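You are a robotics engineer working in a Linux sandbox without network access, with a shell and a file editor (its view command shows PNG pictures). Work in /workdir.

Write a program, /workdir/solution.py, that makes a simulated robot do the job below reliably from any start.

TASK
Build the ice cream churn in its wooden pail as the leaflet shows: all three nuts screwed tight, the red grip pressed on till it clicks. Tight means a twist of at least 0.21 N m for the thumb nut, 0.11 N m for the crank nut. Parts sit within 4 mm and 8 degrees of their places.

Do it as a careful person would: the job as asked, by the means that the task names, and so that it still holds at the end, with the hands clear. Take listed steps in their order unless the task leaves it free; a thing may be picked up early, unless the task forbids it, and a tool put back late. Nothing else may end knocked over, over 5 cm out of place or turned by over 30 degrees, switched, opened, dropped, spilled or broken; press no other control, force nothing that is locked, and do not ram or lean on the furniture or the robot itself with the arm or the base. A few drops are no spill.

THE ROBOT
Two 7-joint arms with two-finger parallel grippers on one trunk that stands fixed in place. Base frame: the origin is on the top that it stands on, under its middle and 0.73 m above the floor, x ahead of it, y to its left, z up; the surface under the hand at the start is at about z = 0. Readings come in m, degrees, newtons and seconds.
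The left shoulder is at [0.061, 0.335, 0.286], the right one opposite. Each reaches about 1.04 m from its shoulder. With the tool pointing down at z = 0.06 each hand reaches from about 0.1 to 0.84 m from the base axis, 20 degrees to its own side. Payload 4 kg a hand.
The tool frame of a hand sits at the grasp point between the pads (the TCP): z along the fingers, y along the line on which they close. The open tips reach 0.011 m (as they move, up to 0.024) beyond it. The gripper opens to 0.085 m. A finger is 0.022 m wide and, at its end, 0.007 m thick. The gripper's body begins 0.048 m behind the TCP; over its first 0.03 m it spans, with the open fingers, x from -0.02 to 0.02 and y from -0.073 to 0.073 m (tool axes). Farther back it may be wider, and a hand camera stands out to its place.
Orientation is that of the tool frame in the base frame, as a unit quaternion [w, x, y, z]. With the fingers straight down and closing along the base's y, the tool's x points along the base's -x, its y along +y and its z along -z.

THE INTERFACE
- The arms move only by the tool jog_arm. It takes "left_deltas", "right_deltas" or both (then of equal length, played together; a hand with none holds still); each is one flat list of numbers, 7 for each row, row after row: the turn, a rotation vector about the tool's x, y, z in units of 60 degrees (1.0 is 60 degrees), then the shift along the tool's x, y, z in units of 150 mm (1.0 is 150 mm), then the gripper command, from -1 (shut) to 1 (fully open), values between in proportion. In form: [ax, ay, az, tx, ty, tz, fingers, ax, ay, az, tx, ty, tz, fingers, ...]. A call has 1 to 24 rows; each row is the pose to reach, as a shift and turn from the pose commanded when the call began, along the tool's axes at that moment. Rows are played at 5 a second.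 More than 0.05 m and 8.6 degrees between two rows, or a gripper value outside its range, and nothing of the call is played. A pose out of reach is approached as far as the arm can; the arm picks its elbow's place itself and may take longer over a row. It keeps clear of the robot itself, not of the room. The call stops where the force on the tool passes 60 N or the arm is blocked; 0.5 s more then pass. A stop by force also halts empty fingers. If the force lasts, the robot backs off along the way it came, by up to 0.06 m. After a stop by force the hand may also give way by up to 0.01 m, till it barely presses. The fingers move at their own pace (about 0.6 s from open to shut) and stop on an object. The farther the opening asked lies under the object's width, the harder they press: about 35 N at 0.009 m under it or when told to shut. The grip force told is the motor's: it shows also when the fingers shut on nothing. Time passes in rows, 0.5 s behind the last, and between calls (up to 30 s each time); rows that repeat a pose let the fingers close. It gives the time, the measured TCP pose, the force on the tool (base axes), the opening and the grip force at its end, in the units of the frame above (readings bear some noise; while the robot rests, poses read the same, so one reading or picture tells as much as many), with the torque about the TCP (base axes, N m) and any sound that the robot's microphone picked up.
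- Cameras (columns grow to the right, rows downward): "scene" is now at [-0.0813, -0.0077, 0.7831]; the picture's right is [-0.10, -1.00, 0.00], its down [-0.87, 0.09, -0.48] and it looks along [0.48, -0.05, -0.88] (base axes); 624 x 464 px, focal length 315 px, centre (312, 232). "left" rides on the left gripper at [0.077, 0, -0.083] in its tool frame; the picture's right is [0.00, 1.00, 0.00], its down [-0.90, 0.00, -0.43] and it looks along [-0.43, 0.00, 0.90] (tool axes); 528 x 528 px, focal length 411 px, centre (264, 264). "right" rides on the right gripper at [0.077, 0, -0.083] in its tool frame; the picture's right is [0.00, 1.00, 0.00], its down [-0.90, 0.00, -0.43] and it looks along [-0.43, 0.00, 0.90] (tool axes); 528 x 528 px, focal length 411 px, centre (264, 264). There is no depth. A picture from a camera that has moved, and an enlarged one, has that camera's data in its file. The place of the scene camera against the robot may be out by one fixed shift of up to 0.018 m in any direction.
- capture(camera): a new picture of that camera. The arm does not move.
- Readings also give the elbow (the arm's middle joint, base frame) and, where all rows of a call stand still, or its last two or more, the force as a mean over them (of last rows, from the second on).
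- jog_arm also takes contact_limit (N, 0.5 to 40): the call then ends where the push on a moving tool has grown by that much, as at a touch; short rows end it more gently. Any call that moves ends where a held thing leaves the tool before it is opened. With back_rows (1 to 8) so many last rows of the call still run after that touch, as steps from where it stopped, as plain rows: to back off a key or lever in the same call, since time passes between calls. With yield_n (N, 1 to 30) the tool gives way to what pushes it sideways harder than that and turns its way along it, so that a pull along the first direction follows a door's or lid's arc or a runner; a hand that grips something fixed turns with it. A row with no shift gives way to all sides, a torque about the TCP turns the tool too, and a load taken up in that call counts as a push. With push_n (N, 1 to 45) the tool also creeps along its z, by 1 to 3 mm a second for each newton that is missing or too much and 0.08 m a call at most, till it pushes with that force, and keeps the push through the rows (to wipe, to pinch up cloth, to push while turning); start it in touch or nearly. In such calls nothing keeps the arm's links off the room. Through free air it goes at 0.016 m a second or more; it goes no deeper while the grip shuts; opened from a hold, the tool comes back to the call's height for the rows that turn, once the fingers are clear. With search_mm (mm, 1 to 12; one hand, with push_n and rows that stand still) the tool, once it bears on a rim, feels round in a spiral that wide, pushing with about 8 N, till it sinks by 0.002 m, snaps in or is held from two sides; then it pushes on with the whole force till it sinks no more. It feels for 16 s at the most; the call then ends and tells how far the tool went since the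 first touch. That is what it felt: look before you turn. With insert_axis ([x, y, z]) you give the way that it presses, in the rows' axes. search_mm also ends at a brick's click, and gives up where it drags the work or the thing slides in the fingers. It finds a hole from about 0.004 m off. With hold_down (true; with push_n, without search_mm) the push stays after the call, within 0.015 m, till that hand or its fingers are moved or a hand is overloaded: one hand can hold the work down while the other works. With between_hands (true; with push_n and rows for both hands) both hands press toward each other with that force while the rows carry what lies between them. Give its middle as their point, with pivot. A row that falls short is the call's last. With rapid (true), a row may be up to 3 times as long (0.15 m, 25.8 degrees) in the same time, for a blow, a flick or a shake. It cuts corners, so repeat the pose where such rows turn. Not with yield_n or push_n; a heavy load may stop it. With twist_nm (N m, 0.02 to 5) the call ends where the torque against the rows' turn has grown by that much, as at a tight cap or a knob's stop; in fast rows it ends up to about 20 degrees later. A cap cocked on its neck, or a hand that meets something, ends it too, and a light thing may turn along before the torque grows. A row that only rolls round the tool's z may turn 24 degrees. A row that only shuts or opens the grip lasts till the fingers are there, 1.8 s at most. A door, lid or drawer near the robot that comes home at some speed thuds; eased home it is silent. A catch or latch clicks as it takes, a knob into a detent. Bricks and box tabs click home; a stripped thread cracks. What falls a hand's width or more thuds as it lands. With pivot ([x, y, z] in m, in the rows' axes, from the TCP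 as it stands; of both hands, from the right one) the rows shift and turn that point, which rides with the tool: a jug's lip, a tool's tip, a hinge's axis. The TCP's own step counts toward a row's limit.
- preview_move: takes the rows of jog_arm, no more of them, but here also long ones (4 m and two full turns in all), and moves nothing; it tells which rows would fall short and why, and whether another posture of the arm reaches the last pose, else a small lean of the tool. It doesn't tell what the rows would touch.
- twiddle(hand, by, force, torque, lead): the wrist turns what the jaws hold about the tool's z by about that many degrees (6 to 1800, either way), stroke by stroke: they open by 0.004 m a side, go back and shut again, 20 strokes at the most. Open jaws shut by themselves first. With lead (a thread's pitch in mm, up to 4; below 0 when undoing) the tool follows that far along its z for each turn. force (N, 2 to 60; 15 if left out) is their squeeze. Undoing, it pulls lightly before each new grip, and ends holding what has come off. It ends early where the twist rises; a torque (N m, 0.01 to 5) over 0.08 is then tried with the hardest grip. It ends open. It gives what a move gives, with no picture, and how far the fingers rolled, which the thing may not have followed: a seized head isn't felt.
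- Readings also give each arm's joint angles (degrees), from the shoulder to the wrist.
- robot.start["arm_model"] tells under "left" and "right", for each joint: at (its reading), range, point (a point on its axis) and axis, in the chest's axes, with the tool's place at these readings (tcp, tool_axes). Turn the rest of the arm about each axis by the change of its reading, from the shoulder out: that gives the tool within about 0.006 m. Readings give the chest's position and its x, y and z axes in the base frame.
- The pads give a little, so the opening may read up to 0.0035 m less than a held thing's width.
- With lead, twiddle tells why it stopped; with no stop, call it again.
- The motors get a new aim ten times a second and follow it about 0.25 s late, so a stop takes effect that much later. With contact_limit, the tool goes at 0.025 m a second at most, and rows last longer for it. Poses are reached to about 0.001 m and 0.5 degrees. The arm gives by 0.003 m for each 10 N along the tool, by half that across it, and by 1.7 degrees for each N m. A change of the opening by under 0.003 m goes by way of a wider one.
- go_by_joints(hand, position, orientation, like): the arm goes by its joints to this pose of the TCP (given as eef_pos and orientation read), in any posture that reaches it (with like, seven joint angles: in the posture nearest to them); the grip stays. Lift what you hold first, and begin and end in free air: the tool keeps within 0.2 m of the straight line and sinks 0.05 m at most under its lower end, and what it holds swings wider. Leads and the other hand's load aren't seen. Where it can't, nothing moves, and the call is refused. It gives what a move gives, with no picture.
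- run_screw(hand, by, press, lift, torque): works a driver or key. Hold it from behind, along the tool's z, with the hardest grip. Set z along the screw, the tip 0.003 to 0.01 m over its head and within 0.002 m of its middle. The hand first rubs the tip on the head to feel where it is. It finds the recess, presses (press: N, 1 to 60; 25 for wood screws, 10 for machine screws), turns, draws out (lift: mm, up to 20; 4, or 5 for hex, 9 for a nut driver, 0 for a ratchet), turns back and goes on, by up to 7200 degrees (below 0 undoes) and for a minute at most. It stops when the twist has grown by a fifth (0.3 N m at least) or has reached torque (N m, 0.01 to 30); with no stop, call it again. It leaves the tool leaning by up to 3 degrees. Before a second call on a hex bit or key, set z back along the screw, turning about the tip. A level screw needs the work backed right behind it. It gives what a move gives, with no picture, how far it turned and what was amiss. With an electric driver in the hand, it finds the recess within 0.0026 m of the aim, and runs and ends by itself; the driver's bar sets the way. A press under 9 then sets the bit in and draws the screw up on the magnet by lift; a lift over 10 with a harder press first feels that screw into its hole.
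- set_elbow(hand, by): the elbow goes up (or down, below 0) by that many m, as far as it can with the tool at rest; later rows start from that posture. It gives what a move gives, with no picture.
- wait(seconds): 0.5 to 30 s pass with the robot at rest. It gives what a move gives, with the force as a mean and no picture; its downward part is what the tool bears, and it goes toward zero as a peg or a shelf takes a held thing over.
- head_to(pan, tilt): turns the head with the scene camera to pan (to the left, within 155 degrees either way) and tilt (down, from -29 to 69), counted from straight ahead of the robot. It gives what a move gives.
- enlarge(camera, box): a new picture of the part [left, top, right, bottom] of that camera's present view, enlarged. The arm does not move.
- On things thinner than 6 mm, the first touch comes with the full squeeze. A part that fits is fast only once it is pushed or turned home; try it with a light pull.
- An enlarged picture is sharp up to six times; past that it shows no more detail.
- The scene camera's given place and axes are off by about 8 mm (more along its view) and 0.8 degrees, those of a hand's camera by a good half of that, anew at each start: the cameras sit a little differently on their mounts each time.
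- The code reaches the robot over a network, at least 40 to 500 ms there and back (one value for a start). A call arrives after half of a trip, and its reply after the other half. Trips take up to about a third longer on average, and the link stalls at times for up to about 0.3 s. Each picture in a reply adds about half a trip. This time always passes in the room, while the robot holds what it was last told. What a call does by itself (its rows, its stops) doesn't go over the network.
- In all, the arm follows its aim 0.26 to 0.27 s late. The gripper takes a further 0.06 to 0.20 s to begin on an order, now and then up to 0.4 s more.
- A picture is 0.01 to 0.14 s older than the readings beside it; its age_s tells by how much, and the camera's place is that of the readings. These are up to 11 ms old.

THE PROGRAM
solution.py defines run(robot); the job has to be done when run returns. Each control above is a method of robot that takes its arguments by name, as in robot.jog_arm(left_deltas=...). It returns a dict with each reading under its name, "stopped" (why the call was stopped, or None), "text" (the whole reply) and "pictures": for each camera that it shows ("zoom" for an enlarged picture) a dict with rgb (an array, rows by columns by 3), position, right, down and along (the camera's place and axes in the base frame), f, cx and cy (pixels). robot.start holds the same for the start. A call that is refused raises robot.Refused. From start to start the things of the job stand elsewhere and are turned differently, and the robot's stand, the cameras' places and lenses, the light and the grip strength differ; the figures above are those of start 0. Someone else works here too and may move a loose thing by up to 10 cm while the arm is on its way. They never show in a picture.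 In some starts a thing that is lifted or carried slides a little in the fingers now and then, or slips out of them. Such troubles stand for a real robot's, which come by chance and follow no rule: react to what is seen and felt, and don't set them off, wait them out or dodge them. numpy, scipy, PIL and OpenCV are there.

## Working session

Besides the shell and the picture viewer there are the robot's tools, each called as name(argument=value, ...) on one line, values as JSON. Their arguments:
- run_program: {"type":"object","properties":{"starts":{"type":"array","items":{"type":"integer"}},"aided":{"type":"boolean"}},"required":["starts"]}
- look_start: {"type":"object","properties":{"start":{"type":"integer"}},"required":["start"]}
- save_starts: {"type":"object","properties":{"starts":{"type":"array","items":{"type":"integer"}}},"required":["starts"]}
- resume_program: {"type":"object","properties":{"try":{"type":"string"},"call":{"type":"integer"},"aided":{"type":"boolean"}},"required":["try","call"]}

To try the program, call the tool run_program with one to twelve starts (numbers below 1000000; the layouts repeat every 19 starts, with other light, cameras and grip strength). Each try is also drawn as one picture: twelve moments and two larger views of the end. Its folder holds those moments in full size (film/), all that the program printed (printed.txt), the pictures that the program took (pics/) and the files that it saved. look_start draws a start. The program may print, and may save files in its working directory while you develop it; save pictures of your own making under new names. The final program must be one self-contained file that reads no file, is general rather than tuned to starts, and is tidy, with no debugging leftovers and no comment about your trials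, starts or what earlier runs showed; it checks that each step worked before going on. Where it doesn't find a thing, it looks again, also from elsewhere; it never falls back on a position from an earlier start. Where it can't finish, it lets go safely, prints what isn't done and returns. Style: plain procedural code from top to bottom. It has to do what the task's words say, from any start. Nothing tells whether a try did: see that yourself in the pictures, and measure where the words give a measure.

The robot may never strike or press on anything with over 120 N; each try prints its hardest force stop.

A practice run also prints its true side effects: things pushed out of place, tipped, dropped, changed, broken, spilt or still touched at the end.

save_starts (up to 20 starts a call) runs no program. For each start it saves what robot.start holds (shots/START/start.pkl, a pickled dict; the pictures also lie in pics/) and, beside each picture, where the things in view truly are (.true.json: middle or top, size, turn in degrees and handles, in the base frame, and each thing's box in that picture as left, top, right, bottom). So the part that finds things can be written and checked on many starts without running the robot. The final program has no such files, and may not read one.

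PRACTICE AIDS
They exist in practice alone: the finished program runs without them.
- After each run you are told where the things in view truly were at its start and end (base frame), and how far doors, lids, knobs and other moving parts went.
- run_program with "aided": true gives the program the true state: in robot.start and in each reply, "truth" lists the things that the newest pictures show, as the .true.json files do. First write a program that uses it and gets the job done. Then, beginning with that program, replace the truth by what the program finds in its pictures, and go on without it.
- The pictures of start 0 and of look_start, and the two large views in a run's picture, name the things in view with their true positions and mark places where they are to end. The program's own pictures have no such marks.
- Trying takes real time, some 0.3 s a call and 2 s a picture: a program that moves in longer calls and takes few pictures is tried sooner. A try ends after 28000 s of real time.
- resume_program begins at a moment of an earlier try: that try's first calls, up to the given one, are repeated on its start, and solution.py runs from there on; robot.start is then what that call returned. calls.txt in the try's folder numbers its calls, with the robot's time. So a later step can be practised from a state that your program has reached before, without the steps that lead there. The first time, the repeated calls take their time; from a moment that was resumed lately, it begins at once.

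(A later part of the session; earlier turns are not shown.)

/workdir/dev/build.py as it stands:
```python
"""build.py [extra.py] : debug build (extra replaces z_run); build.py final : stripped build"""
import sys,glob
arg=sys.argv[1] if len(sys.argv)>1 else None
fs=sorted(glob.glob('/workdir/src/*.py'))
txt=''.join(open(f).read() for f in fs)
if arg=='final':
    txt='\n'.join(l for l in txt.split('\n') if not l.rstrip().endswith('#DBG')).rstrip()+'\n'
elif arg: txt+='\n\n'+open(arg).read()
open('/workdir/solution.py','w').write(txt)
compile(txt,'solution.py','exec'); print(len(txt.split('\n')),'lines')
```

View /workdir/runs/045_start140/film.png

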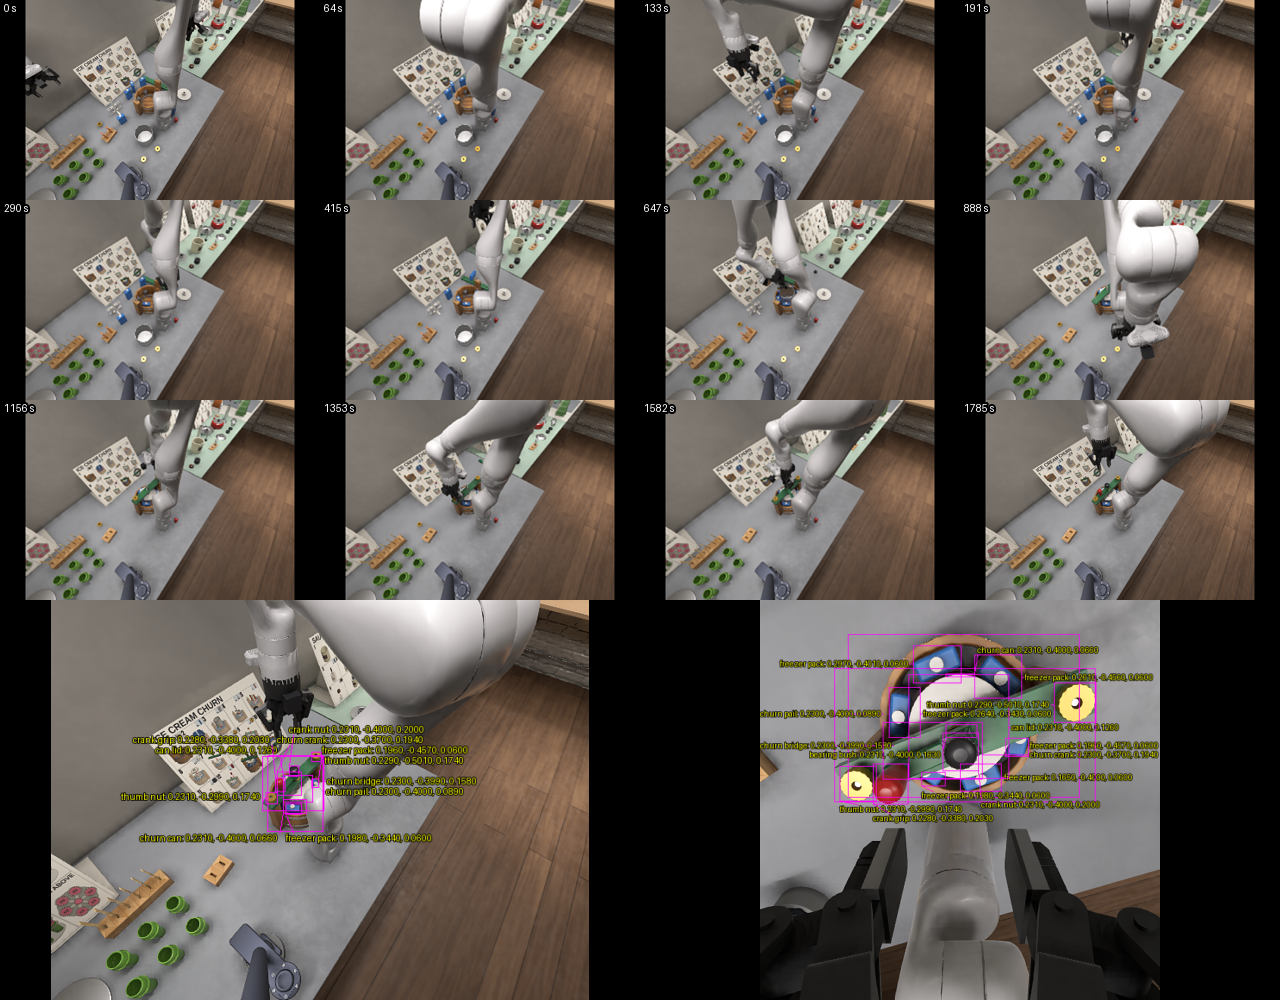

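```bash
cd /workdir; cp -r src src_bak8; python3 dev/build.py final; python3 dev/lint.py; wc solution.py; grep -n "DBG\|pickle\|open(\|log(\|start [0-9]\|run [0-9]" solution.py | head; sed -n 1,420p solution.py
```

```text
2613 lines
unused []
dups []
undefined []
long []
2613 lines
blank runs 0
  2612  16536 125692 solution.py
276:    blur = float(min((0.7, 1.2, 2.0, 3.5, 6.0), key=lambda b: abs(np.log(b / blur))))
1800:def ways_into_the_open(part):
1836:    for slide in ways_into_the_open(part)[:20]:
"""Builds the ice cream churn in its pail, step by step as the leaflet shows.

Lengths are in metres and angles in degrees. A pose is a 4 x 4 matrix in the base frame.
"""
import collections
import functools
import itertools

import cv2
import numpy as np
from scipy.ndimage import gaussian_filter
from scipy.optimize import least_squares
from scipy.spatial import ConvexHull
from scipy.spatial.transform import Rotation

# ---------------------------------------------------------------- poses

UP = np.array([0.0, 0.0, 1.0])


def pose(position=(0, 0, 0), yaw=0.0, pitch=0.0, roll=0.0):
    T = np.eye(4)
    T[:3, :3] = Rotation.from_euler("ZYX", [yaw, pitch, roll], degrees=True).as_matrix()
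    T[:3, 3] = position
    return T


def twist(x):
    """The pose made of the shift x[:3] and the rotation vector x[3:] (radians)."""
    T = np.eye(4)
    T[:3, :3] = Rotation.from_rotvec(x[3:6]).as_matrix()
    T[:3, 3] = x[:3]
    return T


def inverse(T):
    return np.linalg.inv(T)


def apply(T, points):
    return np.asarray(points, float) @ T[:3, :3].T + T[:3, 3]


def shifted(T, by):
    out = T.copy()
    out[:3, 3] += by
    return out


def raised(T, height):
    return shifted(T, height * UP)


def norm(v):
    return np.linalg.norm(v, axis=-1)


def wrap(angle, period=360.0):
    return (angle + period / 2) % period - period / 2


def bearing(v):
    return float(np.degrees(np.arctan2(v[1], v[0])))


def yaw_of(T):
    return bearing(T[:3, 0])


def tilt_of(T):
    return float(np.degrees(np.arccos(np.clip(T[2, 2], -1, 1))))


def turn_between(A, B):
    return float(np.degrees(Rotation.from_matrix(A[:3, :3].T @ B[:3, :3]).magnitude()))


def apart(A, B):
    return float(norm(A[:3, 3] - B[:3, 3]))


# ---------------------------------------------------------------- the parts
# Sizes are written in millimetres. A part's frame is at the middle of its foot, z up.
# show names the edges that pictures are expected to have: top, bottom, sides, hole's top, hole's low end.


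def box(x, y, length, width, z0, z1, show="tbs"):
    return dict(kind="box", x=x / 1e3, y=y / 1e3, a=length / 2e3, b=width / 2e3, z0=z0 / 1e3, z1=z1 / 1e3, show=show)


def drum(x, y, across, z0, z1, show="tbs", bore=0.0, top=None):
    return dict(kind="drum", x=x / 1e3, y=y / 1e3, r=across / 2e3, top=(top or across) / 2e3, bore=bore / 2e3,
                z0=z0 / 1e3, z1=z1 / 1e3, show=show)


PAIL = [drum(0, 0, 179.5, 0, 92, "th", bore=162), drum(0, 0, 170, 0, 12, ""), drum(0, 0, 107, 12, 26, "thl", bore=100)]
for side in (-1, 1):
    PAIL += [box(101 * side, 0, 23, 37.3, 0, 149.8), drum(101 * side, 0, 7.8, 149.8, 177, "bs"),
             drum(101 * side, 0, 7.8, 177, 178.3, "t", top=5.8)]
DASHER = [drum(0, 0, 14, 8, 154, "ts"), box(0, 0, 11, 7, 154, 170.5, "sb"), drum(0, 0, 5.6, 170.5, 184.5, "s"),
          drum(0, 0, 5.6, 184.5, 186, "t", top=4), box(0, 0, 10, 90, 0, 8.3),
          box(0, 0, 38, 10, 65, 74, "t"), box(0, 0, 38, 10, 0, 16, "")]
for side in (-1, 1):
    DASHER += [box(31.7 * side, 0, 25.8, 14, 64.5, 74.5), box(31.7 * side, 0, 25.8, 14, 0, 16.5, "ts")]
SHAPES = {
    "pail": PAIL,
    "pack": [box(0, 0, 44.6, 20.6, 0, 90), drum(0, 0, 14, 90, 95)],
    "can": [drum(0, 0, 96.6, 4, 108.3, "tbshl", bore=93), drum(0, 0, 96.6, 0, 4, "b")],
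    "dasher": DASHER,
    "holder": [box(0, 0, 48, 80, 0, 28.3)],
    "slat": [box(0, 0, 19.7, 4.2, 0, 92)],
    "lid": [drum(0, 0, 106, 0, 11), drum(0, 0, 29.7, 11, 27, "tbsh", bore=15.5)],
    "bridge": [box(0, 0, 240, 37.7, 0, 15), drum(0, 0, 21.4, 15, 15, "t"),
               drum(101, 0, 9.4, 15, 15, "t"), drum(-101, 0, 9.4, 15, 15, "t")],
    "thumb nut": [drum(0, 0, 28.9, 5.8, 18.2, "tbsh", bore=9), drum(0, 0, 16, 0, 5.8, "bsl", bore=9)],
    "bush": [drum(0, 0, 29.9, 12.7, 19, "tbsh", bore=15), drum(0, 0, 18, 0, 12.7, "bs", bore=15)],
    "crank": [box(0, 0, 27.8, 25.7, 0, 15.5), box(43.6, 0, 59.4, 17.5, 0, 9), box(0, 0, 12, 8, 15.5, 15.5, "t"),
              drum(62, 0, 7.9, 9, 45, "bs"), drum(62, 0, 7.9, 45, 46, "t", top=5.5)],
    "crank nut": [drum(0, 0, 27.4, 5.8, 18.8), drum(0, 0, 26, 18.8, 21.8, "t", top=22),
                  drum(0, 0, 22, 21.8, 24, "", top=11), drum(0, 0, 16, 0, 5.8, "bsl", bore=6)],
    "grip": [drum(0, 0, 17.3, 0, 24, "bs", top=24), drum(0, 0, 24, 24, 37.3, "ts"),
             drum(0, 0, 24, 37.3, 42.7, "ts", top=20), drum(0, 0, 20, 42.7, 45.8, "", top=10)],
    "rack": [box(0, 0, 192, 48.5, 0, 33)] + [box(x, 0, 3, 10, 33, 101, "s") for x in range(-80, 81, 32)],
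    "mould": [drum(0, 0, 23, 0, 50, "bs", top=36), drum(0, 0, 42, 50, 53, "t"), drum(0, 0, 38, 53, 76, "tsh", bore=32)],
}


def reach_of_tips(gap):
    """How far the fingertips lie beyond the TCP at this opening."""
    return 0.024 - 0.0572 * (0.9945 - np.sqrt(1 - (gap / 0.1144 - 0.1045) ** 2))


def hand_solids(gap):
    """The gripper and wrist in the tool frame; the pads come first."""
    g, t = gap * 500, reach_of_tips(gap) * 1000
    solids = [box(0, side * (g + 3.5), 22, 7, t - 38, t) for side in (-1, 1)]
    for side in (-1, 1):
        elbow = 48 - 0.35 * g
        solids += [box(0, side * (g + 11), 22, 8, t - 40, t - 6), box(0, side * (g + 19.5), 36, 33, t - 58, t - 39),
                   box(0, side * (g + 3 + elbow / 2), 38, elbow, -50, t - 58)]
    return solids + [box(0, 0, 40, 128 + 0.6 * g, -104, -48), drum(0, 0, 78, -260, -103),
                     box(-45, 0, 23, 40, -121, -85), box(82, 0, 37, 27, -121, -86), box(50, 0, 30, 12, -128, -104),
                     box(55, 0, 50, 96, -173, -145)]


# ---------------------------------------------------------------- solids: edges, hiding, distance


def edges_of(solids, eye, spacing):
    """Points on the creases and outlines of the solids as seen from eye, with their directions."""
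    points, tangents = [np.zeros((0, 3))], [np.zeros((0, 3))]

    def line(a, b):
        a, b = np.array(a, float), np.array(b, float)
        n = int(norm(b - a) / spacing) + 1
        points.append(a + np.outer(0.08 + 0.84 * (np.arange(n) + 0.5) / n, b - a))
        tangents.append(np.tile((b - a) / norm(b - a), (n, 1)))

    def circle(x, y, r, z):
        a = np.linspace(0, 2 * np.pi, 4 * max(4, int(1.6 * r / spacing)), endpoint=False)
        points.append(np.c_[x + r * np.cos(a), y + r * np.sin(a), z + 0 * a])
        tangents.append(np.c_[-np.sin(a), np.cos(a), 0 * a])

    for s in solids:
        x, y, z0, z1, show = s["x"], s["y"], s["z0"], s["z1"], s["show"]
        if s["kind"] == "box":
            corners = [(x + i * s["a"], y + j * s["b"]) for i, j in ((1, 1), (-1, 1), (-1, -1), (1, -1))]
            for p, q in zip(corners, corners[1:] + corners[:1]):
                for letter, a, b in (("t", (*p, z1), (*q, z1)), ("b", (*p, z0), (*q, z0)), ("s", (*p, z0), (*p, z1))):
                    if letter in show:
                        line(a, b)
            continue
        for letter, r, z in (("t", s["top"], z1), ("b", s["r"], z0), ("h", s["bore"], z1), ("l", s["bore"], z0)):
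            if letter in show:
                circle(x, y, r, z)
        away = np.hypot(eye[0] - x, eye[1] - y)
        r_eye = s["r"] + (s["top"] - s["r"]) * (eye[2] - z0) / max(z1 - z0, 1e-9)
        if "s" in show and away > abs(r_eye):
            for side in (-1, 1):
                a = np.arctan2(eye[1] - y, eye[0] - x) + side * np.arccos(r_eye / away)
                line((x + s["r"] * np.cos(a), y + s["r"] * np.sin(a), z0),
                     (x + s["top"] * np.cos(a), y + s["top"] * np.sin(a), z1))
    return np.vstack(points), np.vstack(tangents)


def corners_of(s):
    """Points whose hull is the solid."""
    if s["kind"] == "box":
        return np.array([(s["x"] + i * s["a"], s["y"] + j * s["b"], z)
                         for i in (-1, 1) for j in (-1, 1) for z in (s["z0"], s["z1"])])
    return np.array([(s["x"] + r * np.cos(a), s["y"] + r * np.sin(a), z)
                     for a in np.arange(40) * np.pi / 20 for r, z in ((s["r"], s["z0"]), (s["top"], s["z1"]))])


def hidden_by(solids, points, eye, grow=-0.0002):
    """Which of the points have one of the solids between them and the eye."""
    ray = eye - points
    ray = np.where(np.abs(ray) < 1e-9, 1e-9, ray)
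    hidden = np.zeros(len(points), bool)

    def slab(axis, low, high):
        a, b = (low - grow - points[:, axis]) / ray[:, axis], (high + grow - points[:, axis]) / ray[:, axis]
        return np.minimum(a, b), np.maximum(a, b)

    def column(x, y, r):
        px, py = points[:, 0] - x, points[:, 1] - y
        a = ray[:, 0] ** 2 + ray[:, 1] ** 2
        b = (px * ray[:, 0] + py * ray[:, 1]) / a
        root = np.sqrt(np.maximum(b * b - (px * px + py * py - r * r) / a, 0))
        return -b - root, -b + root

    for s in solids:
        if s["z1"] == s["z0"]:
            continue
        if s["kind"] == "box":
            spans = [slab(0, s["x"] - s["a"], s["x"] + s["a"]), slab(1, s["y"] - s["b"], s["y"] + s["b"])]
        else:
            spans = [column(s["x"], s["y"], min(s["r"], s["top"]) + grow)]
        spans.append(slab(2, s["z0"], s["z1"]))
        enter = np.maximum(np.max([span[0] for span in spans], axis=0), 0)
        leave = np.minimum(np.min([span[1] for span in spans], axis=0), 1)
        through = leave > enter + 1e-7
        if s.get("bore"):
            a, b = column(s["x"], s["y"], s["bore"] - grow)
            through &= (enter < a) | (leave > b)
        hidden |= through
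    return hidden


def distance_to(solids, points):
    """How far each point is from the nearest solid; below zero inside one."""
    best = np.full(len(points), np.inf)
    for s in solids:
        dx, dy = np.abs(points[:, 0] - s["x"]), np.abs(points[:, 1] - s["y"])
        dz = np.maximum(s["z0"] - points[:, 2], points[:, 2] - s["z1"])
        if s["kind"] == "box":
            d = np.array([dx - s["a"], dy - s["b"], dz])
        else:
            r = np.hypot(dx, dy)
            d = np.array([np.maximum(r - max(s["r"], s["top"]), s["bore"] - r if s["bore"] else -1.0), dz])
        best = np.minimum(best, np.sqrt((np.maximum(d, 0) ** 2).sum(0)) + np.minimum(d.max(0), 0))
    return best


# ---------------------------------------------------------------- fitting a shape to the edges in pictures

CLEAR_EDGE = 0.02


def project(view, points):
    """Pixel places and depths of points; a pixel's middle is at a whole number."""
    p = (np.asarray(points, float) - view["pose"][:3, 3]) @ view["pose"][:3, :3]
    depth = np.maximum(p[..., 2], 1e-3)
    return p[..., :2] / depth[..., None] * view["f"] + view["centre"], p[..., 2]


def rays_of(view, pixels):
    p = (np.asarray(pixels, float) - view["centre"]) / view["f"]
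    return np.concatenate([p, np.ones(p.shape[:-1] + (1,))], axis=-1) @ view["pose"][:3, :3].T


def in_frame(view, pixels, border=2):
    h, w = view["rgb"].shape[:2]
    return (pixels >= border).all(-1) & (pixels[..., 0] < w - 1 - border) & (pixels[..., 1] < h - 1 - border)


def sample(image, pixels):
    flat = np.ascontiguousarray(pixels, np.float32).reshape(-1, 2)
    padded = np.pad(flat, ((0, 1024 - len(flat) % 1024), (0, 0))).reshape(-1, 1024, 2)
    out = cv2.remap(image, padded, None, cv2.INTER_LINEAR, borderMode=cv2.BORDER_REPLICATE)
    return out.reshape((-1,) + image.shape[2:])[:len(flat)].reshape(pixels.shape[:-1] + image.shape[2:])


def smooth(view, blur):
    """The picture with its dark tones lifted, blurred by about that many pixels."""
    blur = float(min((0.7, 1.2, 2.0, 3.5, 6.0), key=lambda b: abs(np.log(b / blur))))
    if blur not in view["cache"]:
        view["cache"][blur] = cv2.GaussianBlur(np.sqrt(view["rgb"].astype(np.float32) / 255 + 0.02), (0, 0), blur)
    return view["cache"][blur], blur


def unhidden(view, points, blockers):
    """Which points are in the picture and behind neither the fingers nor one of the blockers."""
    pixels, depth = project(view, points)
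    keep = in_frame(view, pixels) & (depth > 0.02)
    for solids, T in list(blockers) + view["fingers"]:
        if keep.any():
            back = inverse(T)
            keep[keep] = ~hidden_by(solids, apply(back, points[keep]), apply(back, view["pose"][:3, 3]), 0.0005)
    return keep


def visible_edges(view, solids, T, blockers, spacing, along=None):
    """Edge points in the shape's own frame that this view can see, and their directions; with along, only that way."""
    eye = apply(inverse(T), view["pose"][:3, 3])
    points, tangents = edges_of(solids, eye, spacing)
    keep = ~hidden_by(solids, points, eye) & unhidden(view, apply(T, points), blockers)
    if along is not None:
        keep &= np.abs(tangents @ T[:3, :3].T @ along) > 0.6
    return points[keep], tangents[keep]


def edge_normals(view, T, points, tangents):
    pixels, depth = project(view, apply(T, points))
    along = project(view, apply(T, points + 1e-4 * tangents))[0] - pixels
    along /= np.maximum(norm(along), 1e-9)[:, None]
    return pixels, np.c_[-along[:, 1], along[:, 0]], depth / view["f"]


def find_edges(view, pixels, normals, reach):
    """The nearest clear edge across each point, within reach pixels: its offset and its strength."""
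    image, blur = smooth(view, max(reach / 6, 0.4 * view["zoom"], 0.7))
    step = max(0.5, reach / 12)
    count = int(np.ceil(reach / step)) + 1
    offsets = np.arange(-count - 1, count + 2) * step
    across = pixels[:, None] + offsets[None, :, None] * normals[:, None]
    along = np.c_[normals[:, 1], -normals[:, 0]][:, None] * 1.5 * blur
    profile = sum(sample(image, across + k * along) for k in (-1, 0, 1)) / 3
    slope = norm(profile[:, 2:] - profile[:, :-2]) / (2 * step) * (blur + 0.5)
    inner, offsets = slope[:, 1:-1], offsets[2:-2]
    peaks = np.where((inner >= slope[:, :-2]) & (inner > slope[:, 2:]), inner, 0)
    best = np.argmax(np.sqrt(peaks) * np.exp(-(offsets / reach) ** 2), axis=1)
    rows = np.arange(len(pixels))
    a, b, c = slope[rows, best], slope[rows, best + 1], slope[rows, best + 2]
    return offsets[best] + step * np.clip(0.5 * (a - c) / np.minimum(a - 2 * b + c, -1e-9), -1, 1), peaks[rows, best]


def edge_misses(view, T, points, tangents, reach):
    """For each edge point: how far off the picture's edge is, the spread allowed, its weight, and the way across."""
    pixels, normals, size = edge_normals(view, T, points, tangents)
    span = max(reach / np.median(size), 1.5)
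    offset, strength = find_edges(view, pixels, normals, span)
    across = np.c_[normals, -(normals * (pixels - view["centre"])).sum(1) / view["f"]] @ view["pose"][:3, :3].T
    return np.c_[offset * size, 0.4 * span * size, np.minimum(strength / CLEAR_EDGE, 1) ** 2], across


def slopes_in(frame, places, across):
    """How the places move across their edges for a shift along and a turn about each axis of the frame."""
    local = across @ frame[:3, :3]
    return np.c_[local, np.cross(apply(inverse(frame), places), local)]


def robust_step(slopes, misses, spread, moved):
    """The change that best removes the misses, paying no heed to stray edges; and the share that it suits."""
    miss, scale, weight = misses.T
    change = np.zeros(len(spread))
    for k in range(8):
        w = weight / scale ** 2 / (1 + ((miss - slopes @ change) / scale / (3 if k < 2 else 1)) ** 2) ** 2 / 4
        change = np.linalg.solve(slopes.T @ (slopes * w[:, None]) + np.diag(spread ** -2.0),
                                 slopes.T @ (w * miss) - moved / spread ** 2)
    return change, float(np.mean(np.sqrt(weight) * (np.abs(miss - slopes @ change) < 2 * scale)))


def fit(views, solids, T, free, reaches, blockers=(), spacing=0.002, frame=None, along=None):
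    """Moves the shape till its edges lie on those in the pictures.

    free gives the expected error of T along and about the axes of frame, or the shape's own (0 where it is known).
    Returns the pose and the share of the visible edge points that an edge in the picture bears out.
    """
    axes = np.flatnonzero(free)
    frame = T if frame is None else frame
    offset, moved, support = inverse(frame) @ T, np.zeros(6), 0.0
    for reach in reaches:
        seen = [(view, *visible_edges(view, solids, T, blockers, spacing, along)) for view in views]
        seen = [entry for entry in seen if len(entry[1]) >= 6]
        if not seen:
            return T, 0.0
        for _ in range(2):
            found = [edge_misses(view, T, points, tangents, reach) for view, points, tangents in seen]
            misses, across = (np.vstack(column) for column in zip(*found))
            slopes = slopes_in(frame @ twist(moved), apply(T, np.vstack([points for _, points, _ in seen])), across)
            change, support = robust_step(slopes[:, axes], misses, np.array(free, float)[axes], moved[axes])
            moved[axes] += change
            T = frame @ twist(moved) @ offset
    return T, support


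# ---------------------------------------------------------------- the robot

HANDS = ("right", "left")
FULL_GAP = 0.0854
POINTING_DOWN = pose(pitch=180)
CAMERA_MOUNT = pose((0.0771, 0, -0.0836), pitch=-25.5) @ pose(yaw=90)
TRUNK = [drum(0, 0, 104, 0, 90), box(-18, 0, 190, 54, 85, 127)]
POLE = np.array([[-0.244 * (z - 0.09), 0, z, 0.02 if z < 0.72 else 0.11] for z in np.arange(0.1, 0.85, 0.03)])

rig = {}
world = {}


class Trouble(Exception):
    """A step did not work; the caller may look again and repeat it."""


def call(name, **arguments):
    try:
        reply = getattr(rig["robot"], name)(**arguments)
    except rig["robot"].Refused as refusal:
        raise Trouble(f"{name} was refused: {refusal}")
    if "left_eef_pos" in reply:
        rig["now"] = reply
    world["clicked"] |= "snap" in reply["text"]
    return reply


def reading(hand, name):
    return np.array(rig["now"][hand + "_" + name], float)


def read_pose(hand):
    w, x, y, z = reading(hand, "orientation")
    T = pose(reading(hand, "eef_pos"))
    T[:3, :3] = Rotation.from_quat([x, y, z, w]).as_matrix()
    return T


def tool(hand):
    """The tool's pose, as the hand's camera last bore it out."""
    return read_pose(hand) @ rig["trim"][hand]
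```

```bash
cd /workdir; sed -n 420,960p solution.py
```

```text
def gap_of(hand):
    return float(reading(hand, "finger_gap"))


def blend(A, B, share):
    """The pose that share of the way from A to B."""
    spin = Rotation.from_matrix(A[:3, :3].T @ B[:3, :3]).as_rotvec()
    return shifted(A @ twist(np.r_[0, 0, 0, spin * share]), (B - A)[:3, 3] * share)


def aim_of(hand):
    """The pose that the arm is told to hold. Each move ends a little off it, so one reading counts in part."""
    told, seen = rig["aim"][hand], tool(hand)
    if told is None or apart(told, seen) > 0.002 or turn_between(told, seen) > 1:
        return seen
    return blend(told, seen, 0.4)


def jog(hand, targets, gap=None, step=0.045, turn=8.0, rest=0, **options):
    """Moves the tool in straight lines through the poses; gap is the opening asked of the fingers."""
    if gap is not None:
        rig["gap"][hand] = gap
    fingers = float(np.clip(2 * rig["gap"][hand] / FULL_GAP - 1, -1, 1))
    origin = last = aim_of(hand)
    way = []
    for target in targets:
        count = max(1, int(np.ceil(apart(last, target) / step)), int(np.ceil(turn_between(last, target) / turn)))
        way += [blend(last, target, k / count) for k in range(1, count + 1)]
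        last = target
    way += [last] * rest
    while True:
        rows = [inverse(origin) @ T for T in way[:24]]
        flat = [float(v) for T in rows for v in
                (*Rotation.from_matrix(T[:3, :3]).as_rotvec(degrees=True) / 60, *T[:3, 3] / 0.15, fingers)]
        reply = call("jog_arm", **{hand + "_deltas": np.round(flat, 6).tolist()}, **options)
        if len(way) <= 24 or reply["stopped"]:
            break
        origin, way = way[23], way[24:]
    if targets:
        rig["aim"][hand] = None if reply["stopped"] or {"push_n", "yield_n"} & set(options) else last
    return reply


def set_fingers(hand, gap):
    return jog(hand, [], gap, rest=1)


def learn_arms(start):
    chest = np.array(start["chest position"])
    rig["arm"] = {}
    for hand in HANDS:
        model = start["arm_model"][hand]
        points = np.array(model["point"]) + chest
        shoulder = np.r_[points[0, :2], points[1, 2]]
        rig["arm"][hand] = dict(shoulder=shoulder, sense=np.sign(model["axis"][0][2]), limits=np.array(model["range"]),
                                lengths=norm(np.diff([points[1], points[3], points[5], model["tcp"] + chest], axis=0)))


def about(axis, angle):
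    c, s = np.cos(np.radians(angle)), np.sin(np.radians(angle))
    return np.array([[c, -s, 0], [s, c, 0], [0, 0, 1]] if axis == "z" else [[c, 0, s], [0, 1, 0], [-s, 0, c]])


def zyz_angles(R):
    """The turns about z, y and z that make up R, with the last kept within a quarter turn."""
    last = wrap(np.degrees(np.arctan2(R[2, 1], -R[2, 0])), 180) if np.hypot(R[2, 0], R[2, 1]) > 1e-6 else 0.0
    R = R @ about("z", -last)
    return np.degrees(np.arctan2(-R[0, 1], R[1, 1])), np.degrees(np.arctan2(-R[2, 0], R[2, 2])), last


def forward(hand, q):
    """The tool's pose and the places of shoulder, elbow and wrist at these joint angles."""
    arm = rig["arm"][hand]
    k = arm["sense"]
    R, joints = about("z", k * q[0]), [arm["shoulder"]]
    for length, bend, roll in zip(arm["lengths"], q[1::2], q[2::2]):
        R = R @ about("y", bend) @ about("z", -k * roll)
        joints.append(joints[-1] + length * R[:, 2])
    T = np.eye(4)
    T[:3, :3], T[:3, 3] = R @ about("z", 180), joints[3]
    return T, np.array(joints[:3])


def joints_for(hand, T, swivel=0.0):
    """Joint angles that reach T with the elbow up, swung out by swivel; None if there are none."""
    arm = rig["arm"][hand]
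    upper, fore, wrist_to_tcp = arm["lengths"]
    line = T[:3, 3] - wrist_to_tcp * T[:3, 2] - arm["shoulder"]
    span = norm(line)
    if not upper - fore < span < upper + fore:
        return None
    bend = np.degrees(np.arccos((span ** 2 - upper ** 2 - fore ** 2) / (2 * upper * fore)))
    lift = np.degrees(np.arccos((span ** 2 + upper ** 2 - fore ** 2) / (2 * upper * span)))
    R = (about("z", bearing(line)) @ about("y", np.degrees(np.arccos(line[2] / span))) @ about("z", swivel)
         @ about("y", -lift))
    a1, a2, a3 = zyz_angles(R)
    a7, a6, a5 = zyz_angles(((R @ about("y", bend)).T @ T[:3, :3] @ about("z", 180)).T)
    k = arm["sense"]
    return np.array([k * a1, a2, -k * a3, bend, k * a5, -a6, k * a7])


def joint_room(hand, q):
    """How many degrees the tightest joint is from the end of its travel."""
    limits = rig["arm"][hand]["limits"] + np.array([[0, 0]] * 3 + [[10, 2.5]] + [[0, 0]] * 3)
    return float(min((q - limits[:, 0]).min(), (limits[:, 1] - q).min()))


def arm_balls(hand, q):
    """Balls (x, y, z, radius) that cover the upper arm, the forearm and the wrist."""
    T, (shoulder, elbow, wrist) = forward(hand, q)
    links = ((shoulder, elbow, 9, 0.06), (elbow, wrist, 8, 0.052), (wrist, T[:3, 3] - 0.24 * T[:3, 2], 2, 0.045))
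    return np.vstack([np.c_[np.linspace(a, b, n), np.full(n, r)] for a, b, n, r in links])


def column_of(hand):
    x, y, z = rig["arm"][hand]["shoulder"] * 1000
    return [drum(x, y, 98, 0, z), drum(x, y, 120, z - 55, z + 50)]


def fixed_robot():
    return TRUNK + column_of("left") + column_of("right")


def other(hand):
    return HANDS[1 - HANDS.index(hand)]


# ---------------------------------------------------------------- pictures


def camera_pose(picture):
    u, _, vt = np.linalg.svd(np.c_[picture["right"], picture["down"], picture["along"]])
    T = pose(picture["position"])
    T[:3, :3] = u @ vt
    return T


def take(camera, window=None):
    """A new picture, or an enlarged part of one, with its camera's true pose."""
    if window is None:
        picture = call("capture", camera=camera)["pictures"][camera]
    else:
        picture = call("enlarge", camera=camera, box=[int(v) for v in window])["pictures"]["zoom"]
    given = camera_pose(picture)
    view = dict(camera=camera, rgb=np.asarray(picture["rgb"], np.uint8), given=given, pose=given @ rig["mount"][camera],
                f=picture["f"], centre=np.array([picture["cx"], picture["cy"]]) - 0.5, cache={}, fingers=[],
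                zoom=picture["f"] / rig["lens"][camera]["f"])
    if camera in HANDS:
        view["tool"] = given @ inverse(CAMERA_MOUNT)
        view["fingers"] = [(hand_solids(gap_of(camera))[:9], view["tool"])]
        rig["trim"][camera] = inverse(read_pose(camera)) @ view["tool"]
        if rig["held"][camera]:
            rig["held"][camera]["T"] = view["tool"] @ rig["held"][camera]["in_hand"]
    return view


def eye_of(hand, T, gap=None):
    """The view, without a picture, that the hand's camera has with the tool at T; with a gap, past the fingers."""
    fingers = [] if gap is None else [(hand_solids(gap)[:9], T)]
    return dict(rig["lens"][hand], pose=T @ CAMERA_MOUNT @ rig["mount"][hand], fingers=fingers)


def take_close(hand, points):
    """A picture of the hand's camera, enlarged as far as it keeps these points in."""
    eye = eye_of(hand, tool(hand))
    pixels = project(eye, points)[0]
    full = eye["rgb"].shape[0]
    low, high = np.clip(pixels.min(0) - 6, 0, full), np.clip(pixels.max(0) + 6, 0, full)
    size = int(max((high - low).max(), full / 4))
    if size > 0.85 * full:
        return take(hand)
    corner = np.clip((low + high - size) // 2, 0, full - size)
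    return take(hand, [*corner, *(corner + size)])


def connect(robot):
    start = robot.start
    rig.clear()
    rig.update(robot=robot, now=start, gap={}, aim=dict.fromkeys(HANDS), trim={}, mount={}, lens={}, held={},
               grey={}, dice=np.random.default_rng(0))
    world.update(things=[], views=[], bumps=[], clicked=False)
    for camera, picture in start["pictures"].items():
        rig["lens"][camera] = dict(f=picture["f"], centre=np.array([picture["cx"], picture["cy"]]) - 0.5,
                                   rgb=np.asarray(picture["rgb"]))
        rig["mount"][camera] = np.eye(4)
    for hand in HANDS:
        rig["gap"][hand], rig["trim"][hand], rig["held"][hand] = FULL_GAP, np.eye(4), None
    learn_arms(start)


# ---------------------------------------------------------------- keeping clear of things


def skin_of(solids, spacing=0.004):
    """Points along all edges of the solids, with further rings up the round ones."""
    whole = [dict(s, show="tbsh" if s.get("bore") else "tbs") for s in solids if s["z1"] > s["z0"]]
    rings = [dict(s, z1=z, show="t") for s in whole if s["kind"] == "drum"
             for z in np.arange(s["z0"], s["z1"], 0.012)[1:]]
    return edges_of(whole + rings, np.array([9.0, 0, 0]), spacing)[0]


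def new_thing(kind, T, state="loose", solids=None):
    skin = skin_of(solids, 0.1) if solids else skin_of(SHAPES[kind])
    solids = solids or SHAPES[kind]
    middle = (skin.min(0) + skin.max(0)) / 2
    return dict(kind=kind, T=T, state=state, on=None, solids=solids, skin=skin, middle=middle,
                size=norm(skin - middle).max())


def set_pose(thing, T):
    """Gives the thing a new pose, and takes along all that sits on it."""
    for rider in world["things"]:
        if rider["on"] is thing:
            set_pose(rider, T @ inverse(thing["T"]) @ rider["T"])
    thing["T"] = T


def spun(thing, T, yaw):
    """The pose T of the thing, turned about the upright through its middle."""
    middle = apply(T, thing["middle"])
    return pose(middle, yaw) @ shifted(T, -middle)


def things(kind=None, state=None):
    return [t for t in world["things"] if kind in (None, t["kind"]) and state in (None, t["state"])]


def middle_of(thing):
    return apply(thing["T"], thing["middle"])


def standing(*but):
    """All things that stand in a known place, but for those named."""
    return [t for t in world["things"] if t["state"] not in ("held", "lost") and not any(t is b for b in but)]


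def hand_shape(gap):
    key = round(gap, 3)
    if key not in rig.setdefault("shapes", {}):
        solids = hand_solids(key)
        rig["shapes"][key] = solids, np.vstack([skin_of(solids[:4], 0.005), skin_of(solids[4:], 0.014)])
    return rig["shapes"][key]


def room_of(solids, skin, T, others, limit):
    """How far a shape at T stays from the other things, up to limit."""
    points = apply(T, skin)
    low, high = points.min(0) - limit, points.max(0) + limit
    room, near = limit, [np.zeros((0, 3))]
    for thing in others:
        middle = middle_of(thing)
        if norm(np.clip(middle, low, high) - middle) < thing["size"]:
            close = points[norm(points - middle) < thing["size"] + limit]
            if len(close):
                room = min(room, distance_to(thing["solids"], apply(inverse(thing["T"]), close)).min())
                near.append(apply(thing["T"], thing["skin"]))
    near = np.vstack(near)
    near = near[((near > low) & (near < high)).all(1)]
    return min(room, distance_to(solids, apply(inverse(T), near)).min()) if len(near) else room


def hand_room(T, gap, others, limit=0.02):
    solids, skin = hand_shape(gap)
    return min(room_of(solids, skin, T, others, limit), apply(T, skin)[:, 2].min() + 0.004)


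def balls_of(hand, q):
    """Balls (x, y, z, radius) that cover the arm with its hand."""
    grip = apply(forward(hand, q)[0], [(0, 0, -0.02), (0.02, 0, -0.09), (0.02, 0, -0.16)])
    return np.vstack([arm_balls(hand, q), np.c_[grip, (0.06, 0.085, 0.075)]])


def arm_now(hand):
    return balls_of(hand, reading(hand, "joint angles"))


def between(a, b):
    return (norm(a[:, None, :3] - b[:, :3]) - a[:, 3:] - b[:, 3]).min()


def arm_room(hand, q, gap):
    """How far the arm and its hand stay from the robot's fixed parts and each other, and the arm from all things."""
    balls, T = arm_balls(hand, q), forward(hand, q)[0]
    skin = apply(T, hand_shape(gap)[1][::3])
    skin = np.c_[skin, np.zeros(len(skin))]
    whole = np.vstack([balls, skin])
    rooms = [between(whole, POLE), between(skin, balls[:7]), distance_to(column_of(hand), skin).min(),
             (distance_to(TRUNK + column_of(other(hand)), whole) - whole[:, 3]).min(), balls[2:, 2].min() - 0.06]
    rooms += [(distance_to(t["solids"], apply(inverse(t["T"]), balls[2:, :3])) - balls[2:, 3]).min()
              for t in standing() if t["size"] > 0.06]
    return min(rooms)


def posture_for(hand, poses, gap):
    """The easiest swivel of the elbow with which the arm takes all these poses, and its cost; or None."""
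    for swivel in (0, -25, 25, -50, 50):
        qs = [joints_for(hand, T, swivel) for T in poses]
        if any(q is None for q in qs):
            return None
        slack = min(joint_room(hand, q) for q in qs)
        if slack > 4 and np.ptp(qs, axis=0)[:6].max() < 90 and np.ptp(qs, axis=0)[6] < 200:
            room = min(arm_room(hand, q, gap) for q in qs)
            if room > 0.012:
                return swivel, abs(swivel) / 20 + max(0, 20 - slack) / 6 + max(0, 0.05 - room) * 60
    return None


# ---------------------------------------------------------------- going from place to place

FOLDED = (0.19, 0.44)


def rooms_at(hand, q):
    """The tool's place at these joint angles, and how far arm, hand and load then stay from all else."""
    held, others, T = rig["held"][hand], standing(), forward(hand, q)[0]
    gap, far_arm = max(gap_of(hand), rig["gap"][hand]), arm_now(other(hand))
    rooms = [arm_room(hand, q, gap) + 0.008, hand_room(T, gap, others), between(balls_of(hand, q), far_arm) + 0.008]
    if held:
        at = T @ held["in_hand"]
        load = apply(at, held["skin"][::3])
        rooms += [room_of(held["solids"], held["skin"], at, others, 0.02), load[:, 2].min(),
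                  distance_to(fixed_robot(), load).min()]
    return T[:3, 3], np.array(rooms)


def sweep_is_clear(hand, a, b, ends):
    """Whether all stays clear while the joints run evenly from a to b. Near a tight end less room will do."""
    count = 2 + int(np.abs(b - a)[:6].max() / 2.5 + abs(b - a)[6] / 10)
    for k in sorted(range(1, count + 1), key=lambda k: -(k & -k)):
        place, rooms = rooms_at(hand, a + (b - a) * k / count)
        least = np.min([tight - 0.002 + 0.1 * norm(place - end) for end, tight in ends], axis=0)
        if (rooms < np.minimum(least, 0.015)).any():
            return False
    return True


def folded_pose(hand, direction, radius=FOLDED[0], height=FOLDED[1], roll=0.0):
    x, y, _ = rig["arm"][hand]["shoulder"]
    T = pose((x, y, height), direction) @ pose((radius, 0, 0))
    return T @ pose(yaw=180 + roll) @ POINTING_DOWN


def ways_off(hand, q):
    """Postures that lead away from q: straight up, then drawn in, then at random with growing strides."""
    T, dice = forward(hand, q)[0], rig["dice"]
    for height in (0.06, 0.14, 0.24):
        yield joints_for(hand, raised(T, height))
    for radius in (0.3, FOLDED[0]):
        yield joints_for(hand, folded_pose(hand, bearing(T[:3, 3] - rig["arm"][hand]["shoulder"]), radius))
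    for stride in np.linspace(0.2, 1, 150):
        spread = stride * np.array([0.15, 0.15, 0.08, 0.4, 0.4, 1.0])
        yield joints_for(hand, raised(shifted(twist(np.r_[0, 0, 0, dice.normal(0, spread[3:])]) @ shifted(T, -T[:3, 3]),
                                              T[:3, 3] + dice.normal(0, spread[:3])), 0.15 * stride))


def route_to(hand, T, swivel=0, patience=5):
    """Joint angles to pass through on a clear way to T, found by growing a tree of postures from each end."""
    here, goal = reading(hand, "joint angles"), joints_for(hand, T, swivel)
    if goal is None or between(balls_of(hand, goal), arm_now(other(hand))) < 0.01:
        return None
    ends, trees = [rooms_at(hand, here), rooms_at(hand, goal)], ([[here]], [[goal]])
    if sweep_is_clear(hand, here, goal, ends):
        return [here, goal]

    def join(tree, q):
        nearest = sorted(tree, key=lambda way: np.abs(way[-1] - q)[:6].max() + 20 * len(way))[:4]
        return next((way for way in nearest if sweep_is_clear(hand, way[-1], q, ends)), None)

    for pair in itertools.islice(zip(ways_off(hand, here), ways_off(hand, goal)), patience):
        for side, q in enumerate(pair):
            branch = q is not None and joint_room(hand, q) > 4 and join(trees[side], q)
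            if branch:
                trees[side].append(branch + [q])
                rest = join(trees[1 - side], q)
                if rest:
                    return (branch + [q] + rest[::-1])[::1 - 2 * side]
    return None


def turn_joints(hand, a, b, splits=3):
    """Runs the joints from a to b, in halves where that is far or the robot will not take it at once."""
    T = forward(hand, b)[0]
    x, y, z, w = Rotation.from_matrix(T[:3, :3]).as_quat()
    if np.abs(b - a)[:6].max() < 75:
        try:
            reply = call("go_by_joints", hand=hand, position=T[:3, 3].tolist(), orientation=[w, x, y, z],
                         like=b.tolist())
        except Trouble:
            if not splits:
                raise
            splits -= 1
        else:
            rig["aim"][hand] = T
            if reply["stopped"]:
                raise Trouble(f"the {hand} arm was stopped on its way: {reply['stopped']}")
            return
    turn_joints(hand, a, (a + b) / 2, splits)
    turn_joints(hand, (a + b) / 2, b, splits)


def travel(hand, T, swivel=0):
    """Takes the hand through free air to T and leaves the arm in its usual posture."""
    stops = route_to(hand, T, swivel, 150)
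    if stops is None:
        raise Trouble(f"no clear way for the {hand} hand")
    for a, b in zip(stops, stops[1:]):
        turn_joints(hand, a, b)
# ---------------------------------------------------------------- finding things in pictures
# Colours are (hue, its tolerance, least and most saturation, least and most brightness) against the table's grey.

CELL = 0.0015
WOOD, GREEN, BRASS = (29, 8, 0.25, 1, 0.85, 9), (137, 11, 0.15, 1, 0.25, 9), (58, 22, 0.12, 1, 0.55, 9)
COLOURS = {
    "pail": (29, 8, 0.25, 1, 0.3, 9), "holder": WOOD, "rack": WOOD, "bridge": GREEN, "crank": GREEN,
    "thumb nut": BRASS, "bush": BRASS, "slat": (21, 7, 0.45, 1, 0.3, 9), "pack": (215, 14, 0.25, 1, 0.25, 9),
    "mould": (93, 14, 0.3, 1, 0.2, 9), "grip": (0, 12, 0.3, 1, 0.25, 9), "crank nut": (0, 180, 0, 0.3, 0, 0.68),
    "can": (0, 180, 0, 0.16, 0.25, 9), "lid": (0, 180, 0, 0.16, 1, 9), "dasher": (0, 180, 0, 0.16, 0.8, 9),
    "table": (0, 180, 0, 0.1, 0.35, 9), "cap": (0, 180, 0, 0.25, 1.1, 9)}
SYMMETRY = dict(pail=180, pack=180, dasher=180, holder=180, slat=180, bridge=180, rack=180, crank=360)
PARTS = {"pail": 1, "pack": 6, "can": 1, "dasher": 1, "slat": 2, "lid": 1, "bridge": 1, "thumb nut": 2, "bush": 1,
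         "crank": 1, "crank nut": 1, "grip": 1}
HOLDER_SLOTS = (pose((0, -0.02, 0.008)), pose((0, 0.02, 0.008)))
COUNTS = dict(PARTS, holder=1, rack=1, mould=6)
NEIGHBOURS = ("rack", "mould")
SLOTS_IN = {"slat": ("holder", "dasher"), "bush": ("bridge",)}


def learn_grey(views, places):
    """Takes the usual colour at these places on the table as the camera's grey."""
    seen = [sample(view["rgb"], project(view, places[unhidden(view, places, ())])[0]) for view in views]
    rig["grey"][views[0]["camera"]] = np.median(np.vstack(seen), axis=0)


def colour_mask(view, kind):
    if "hsv" not in view["cache"]:
        balanced = cv2.GaussianBlur(view["rgb"].astype(np.float32), (0, 0), 0.6) / rig["grey"][view["camera"]]
        view["cache"]["hsv"] = cv2.cvtColor(balanced.astype(np.float32), cv2.COLOR_RGB2HSV)
    h, s, v = cv2.split(view["cache"]["hsv"])
    hue, tolerance, s0, s1, v0, v1 = COLOURS[kind]
    mask = (np.abs(wrap(h - hue)) <= tolerance) & (s >= s0) & (s <= s1) & (v >= v0) & (v <= v1)
    if COLOURS[kind] is BRASS:
        mask |= (view["rgb"][..., :2] > 240).all(-1) & (v > 1.15)
    return mask.astype(np.float32)


def open_mask(view, others=()):
    """1 where the picture shows the room; 0 at its border, on the fingers and on these things."""
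    mask = np.pad(np.ones(np.array(view["rgb"].shape[:2]) - 8, np.float32), 4)
    for solids, T, margin in [(*finger, 12) for finger in view["fingers"]] + [(t["solids"], t["T"], 2) for t in others]:
        for solid in solids:
            pixels, depth = project(view, apply(T, corners_of(solid)))
            if (depth > 0.01).any():
                outline = cv2.convexHull(np.clip(pixels[depth > 0.01], -2e4, 2e4).astype(np.int32))
                cv2.polylines(cv2.fillConvexPoly(mask, outline, 0), [outline], True, 0, margin)
    return mask


def laid_flat(views, area, height, layer_of):
    """The mean over the views of a layer made from each, as if all they show lay at this height."""
    low, high = area
    size = tuple(np.ceil((high - low) / CELL).astype(int))
    total, count = 0.0, np.full(size[::-1] + (1,), 1e-3, np.float32)
    for view in views:
        K = np.array([[view["f"], 0, view["centre"][0]], [0, view["f"], view["centre"][1]], [0, 0, 1]])
        H = K @ inverse(view["pose"])[:3] @ [[CELL, 0, low[0]], [0, CELL, low[1]], [0, 0, height], [0, 0, 1]]

        def flat(image):
            return cv2.warpPerspective(image, H, size, flags=cv2.WARP_INVERSE_MAP | cv2.INTER_LINEAR)

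        weight = flat(view["open"])[..., None]
        total = total + weight * layer_of(view, flat, (view["pose"][2, 3] - height) / view["f"])
        count += weight
    return total / count


def edge_layer(view, flat, pixel_size):
    """The direction of the edges as a doubled angle, near length 1 where they are clear."""
    image = flat(smooth(view, 0.6 * CELL / pixel_size)[0])
    gx, gy = cv2.Sobel(image, -1, 1, 0, scale=1 / 8), cv2.Sobel(image, -1, 0, 1, scale=1 / 8)
    xx, yy, xy = (cv2.transform(product, np.ones((1, 3))) for product in (gx * gx, gy * gy, gx * gy))
    return np.dstack([yy - xx, -2 * xy]) / (xx + yy + 0.025 ** 2)[..., None]


@functools.cache
def inner_points(kind):
    """Points well inside the shape."""
    skin = skin_of(SHAPES[kind], 0.02)
    points = np.random.default_rng(0).uniform(skin.min(0), skin.max(0), (20000, 3))
    return points[distance_to(SHAPES[kind], points) < -0.0012][:300]


def candidates(kind, rest, views, area, cache, count):
    """The poses at which the colour and the edges seen from above fit the kind best."""
    solids, low = SHAPES[kind], area[0]
    inner = apply(rest, inner_points(kind))
    level = np.median(inner[:, 2])
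    inner = inner[np.argsort(np.abs(inner[:, 2] - level))[:40], :2]
    colour = laid_flat(views, area, level, lambda view, flat, _: flat(colour_mask(view, kind))[..., None])[..., 0]
    eye = apply(inverse(rest), 9 * UP)
    points, tangents = edges_of(solids, eye, 0.002)
    keep = ~hidden_by(solids, points + 0.0005 * eye / 9, eye, 0.0002)
    points, tangents = apply(rest, points), tangents @ rest[:3, :3].T
    keep &= np.abs(tangents[:, 2]) < 0.5
    points, tangents = (a[keep][::1 + keep.sum() // 90] for a in (points, tangents))
    heights = np.round(points[:, 2] / 0.004) * 0.004
    period = SYMMETRY.get(kind, 1) if tilt_of(rest) % 179 < 1 else 360
    yaws = np.arange(0, period, np.clip(np.degrees(0.004 / norm(points[:, :2]).max()), 2.5, 10))
    turns = [about("z", yaw)[:2, :2] for yaw in yaws]
    ring = np.vstack([inner @ R.T for R in turns] + [-inner]) / CELL
    kernel = np.histogram2d(ring[:, 1], ring[:, 0], 181, [[-90.5, 90.5]] * 2)[0].astype(np.float32)
    likely = cv2.filter2D(colour, -1, kernel / kernel.sum(), borderType=cv2.BORDER_CONSTANT)[::2, ::2]
    cells = np.argwhere(likely > max(0.45 * likely.max(), 0.03))[:, ::-1] * 2
    if not len(cells):
        return []

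    places = cells @ (1, colour.shape[1])

    def summed(layer, offsets, weights):
        flat, steps = layer.reshape(colour.size, -1), np.round(offsets / CELL).astype(int) @ (1, colour.shape[1])
        return sum(flat.take(places + step, axis=0, mode="clip") @ weight
                   for step, weight in zip(steps, np.float32(weights)))

    scores = np.zeros((len(yaws), len(cells)), np.float32)
    for height in np.unique(heights):
        if height not in cache:
            cache[height] = np.float16(cv2.GaussianBlur(laid_flat(views, area, height, edge_layer), (0, 0), 0.8))
        layer = np.float32(cache[height])
        for k, R in enumerate(turns):
            along = tangents[heights == height, :2] @ R.T
            doubled = np.c_[along[:, 0] ** 2 - along[:, 1] ** 2, 2 * along[:, 0] * along[:, 1]]
            scores[k] += summed(layer, points[heights == height, :2] @ R.T, doubled / len(points))
    for k, R in enumerate(turns):
        scores[k] *= summed(colour, inner @ R.T, np.full((len(inner), 1), 1 / len(inner)))
    best, found = scores.max(0), []
    while len(found) < count and best.max() > 0.03:
        k = best.argmax()
        found.append((best[k], pose((*(low + cells[k] * CELL), 0), yaws[scores[:, k].argmax()]) @ rest))
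        best[norm(cells - cells[k]) * CELL < 0.02] = 0
    return found
```

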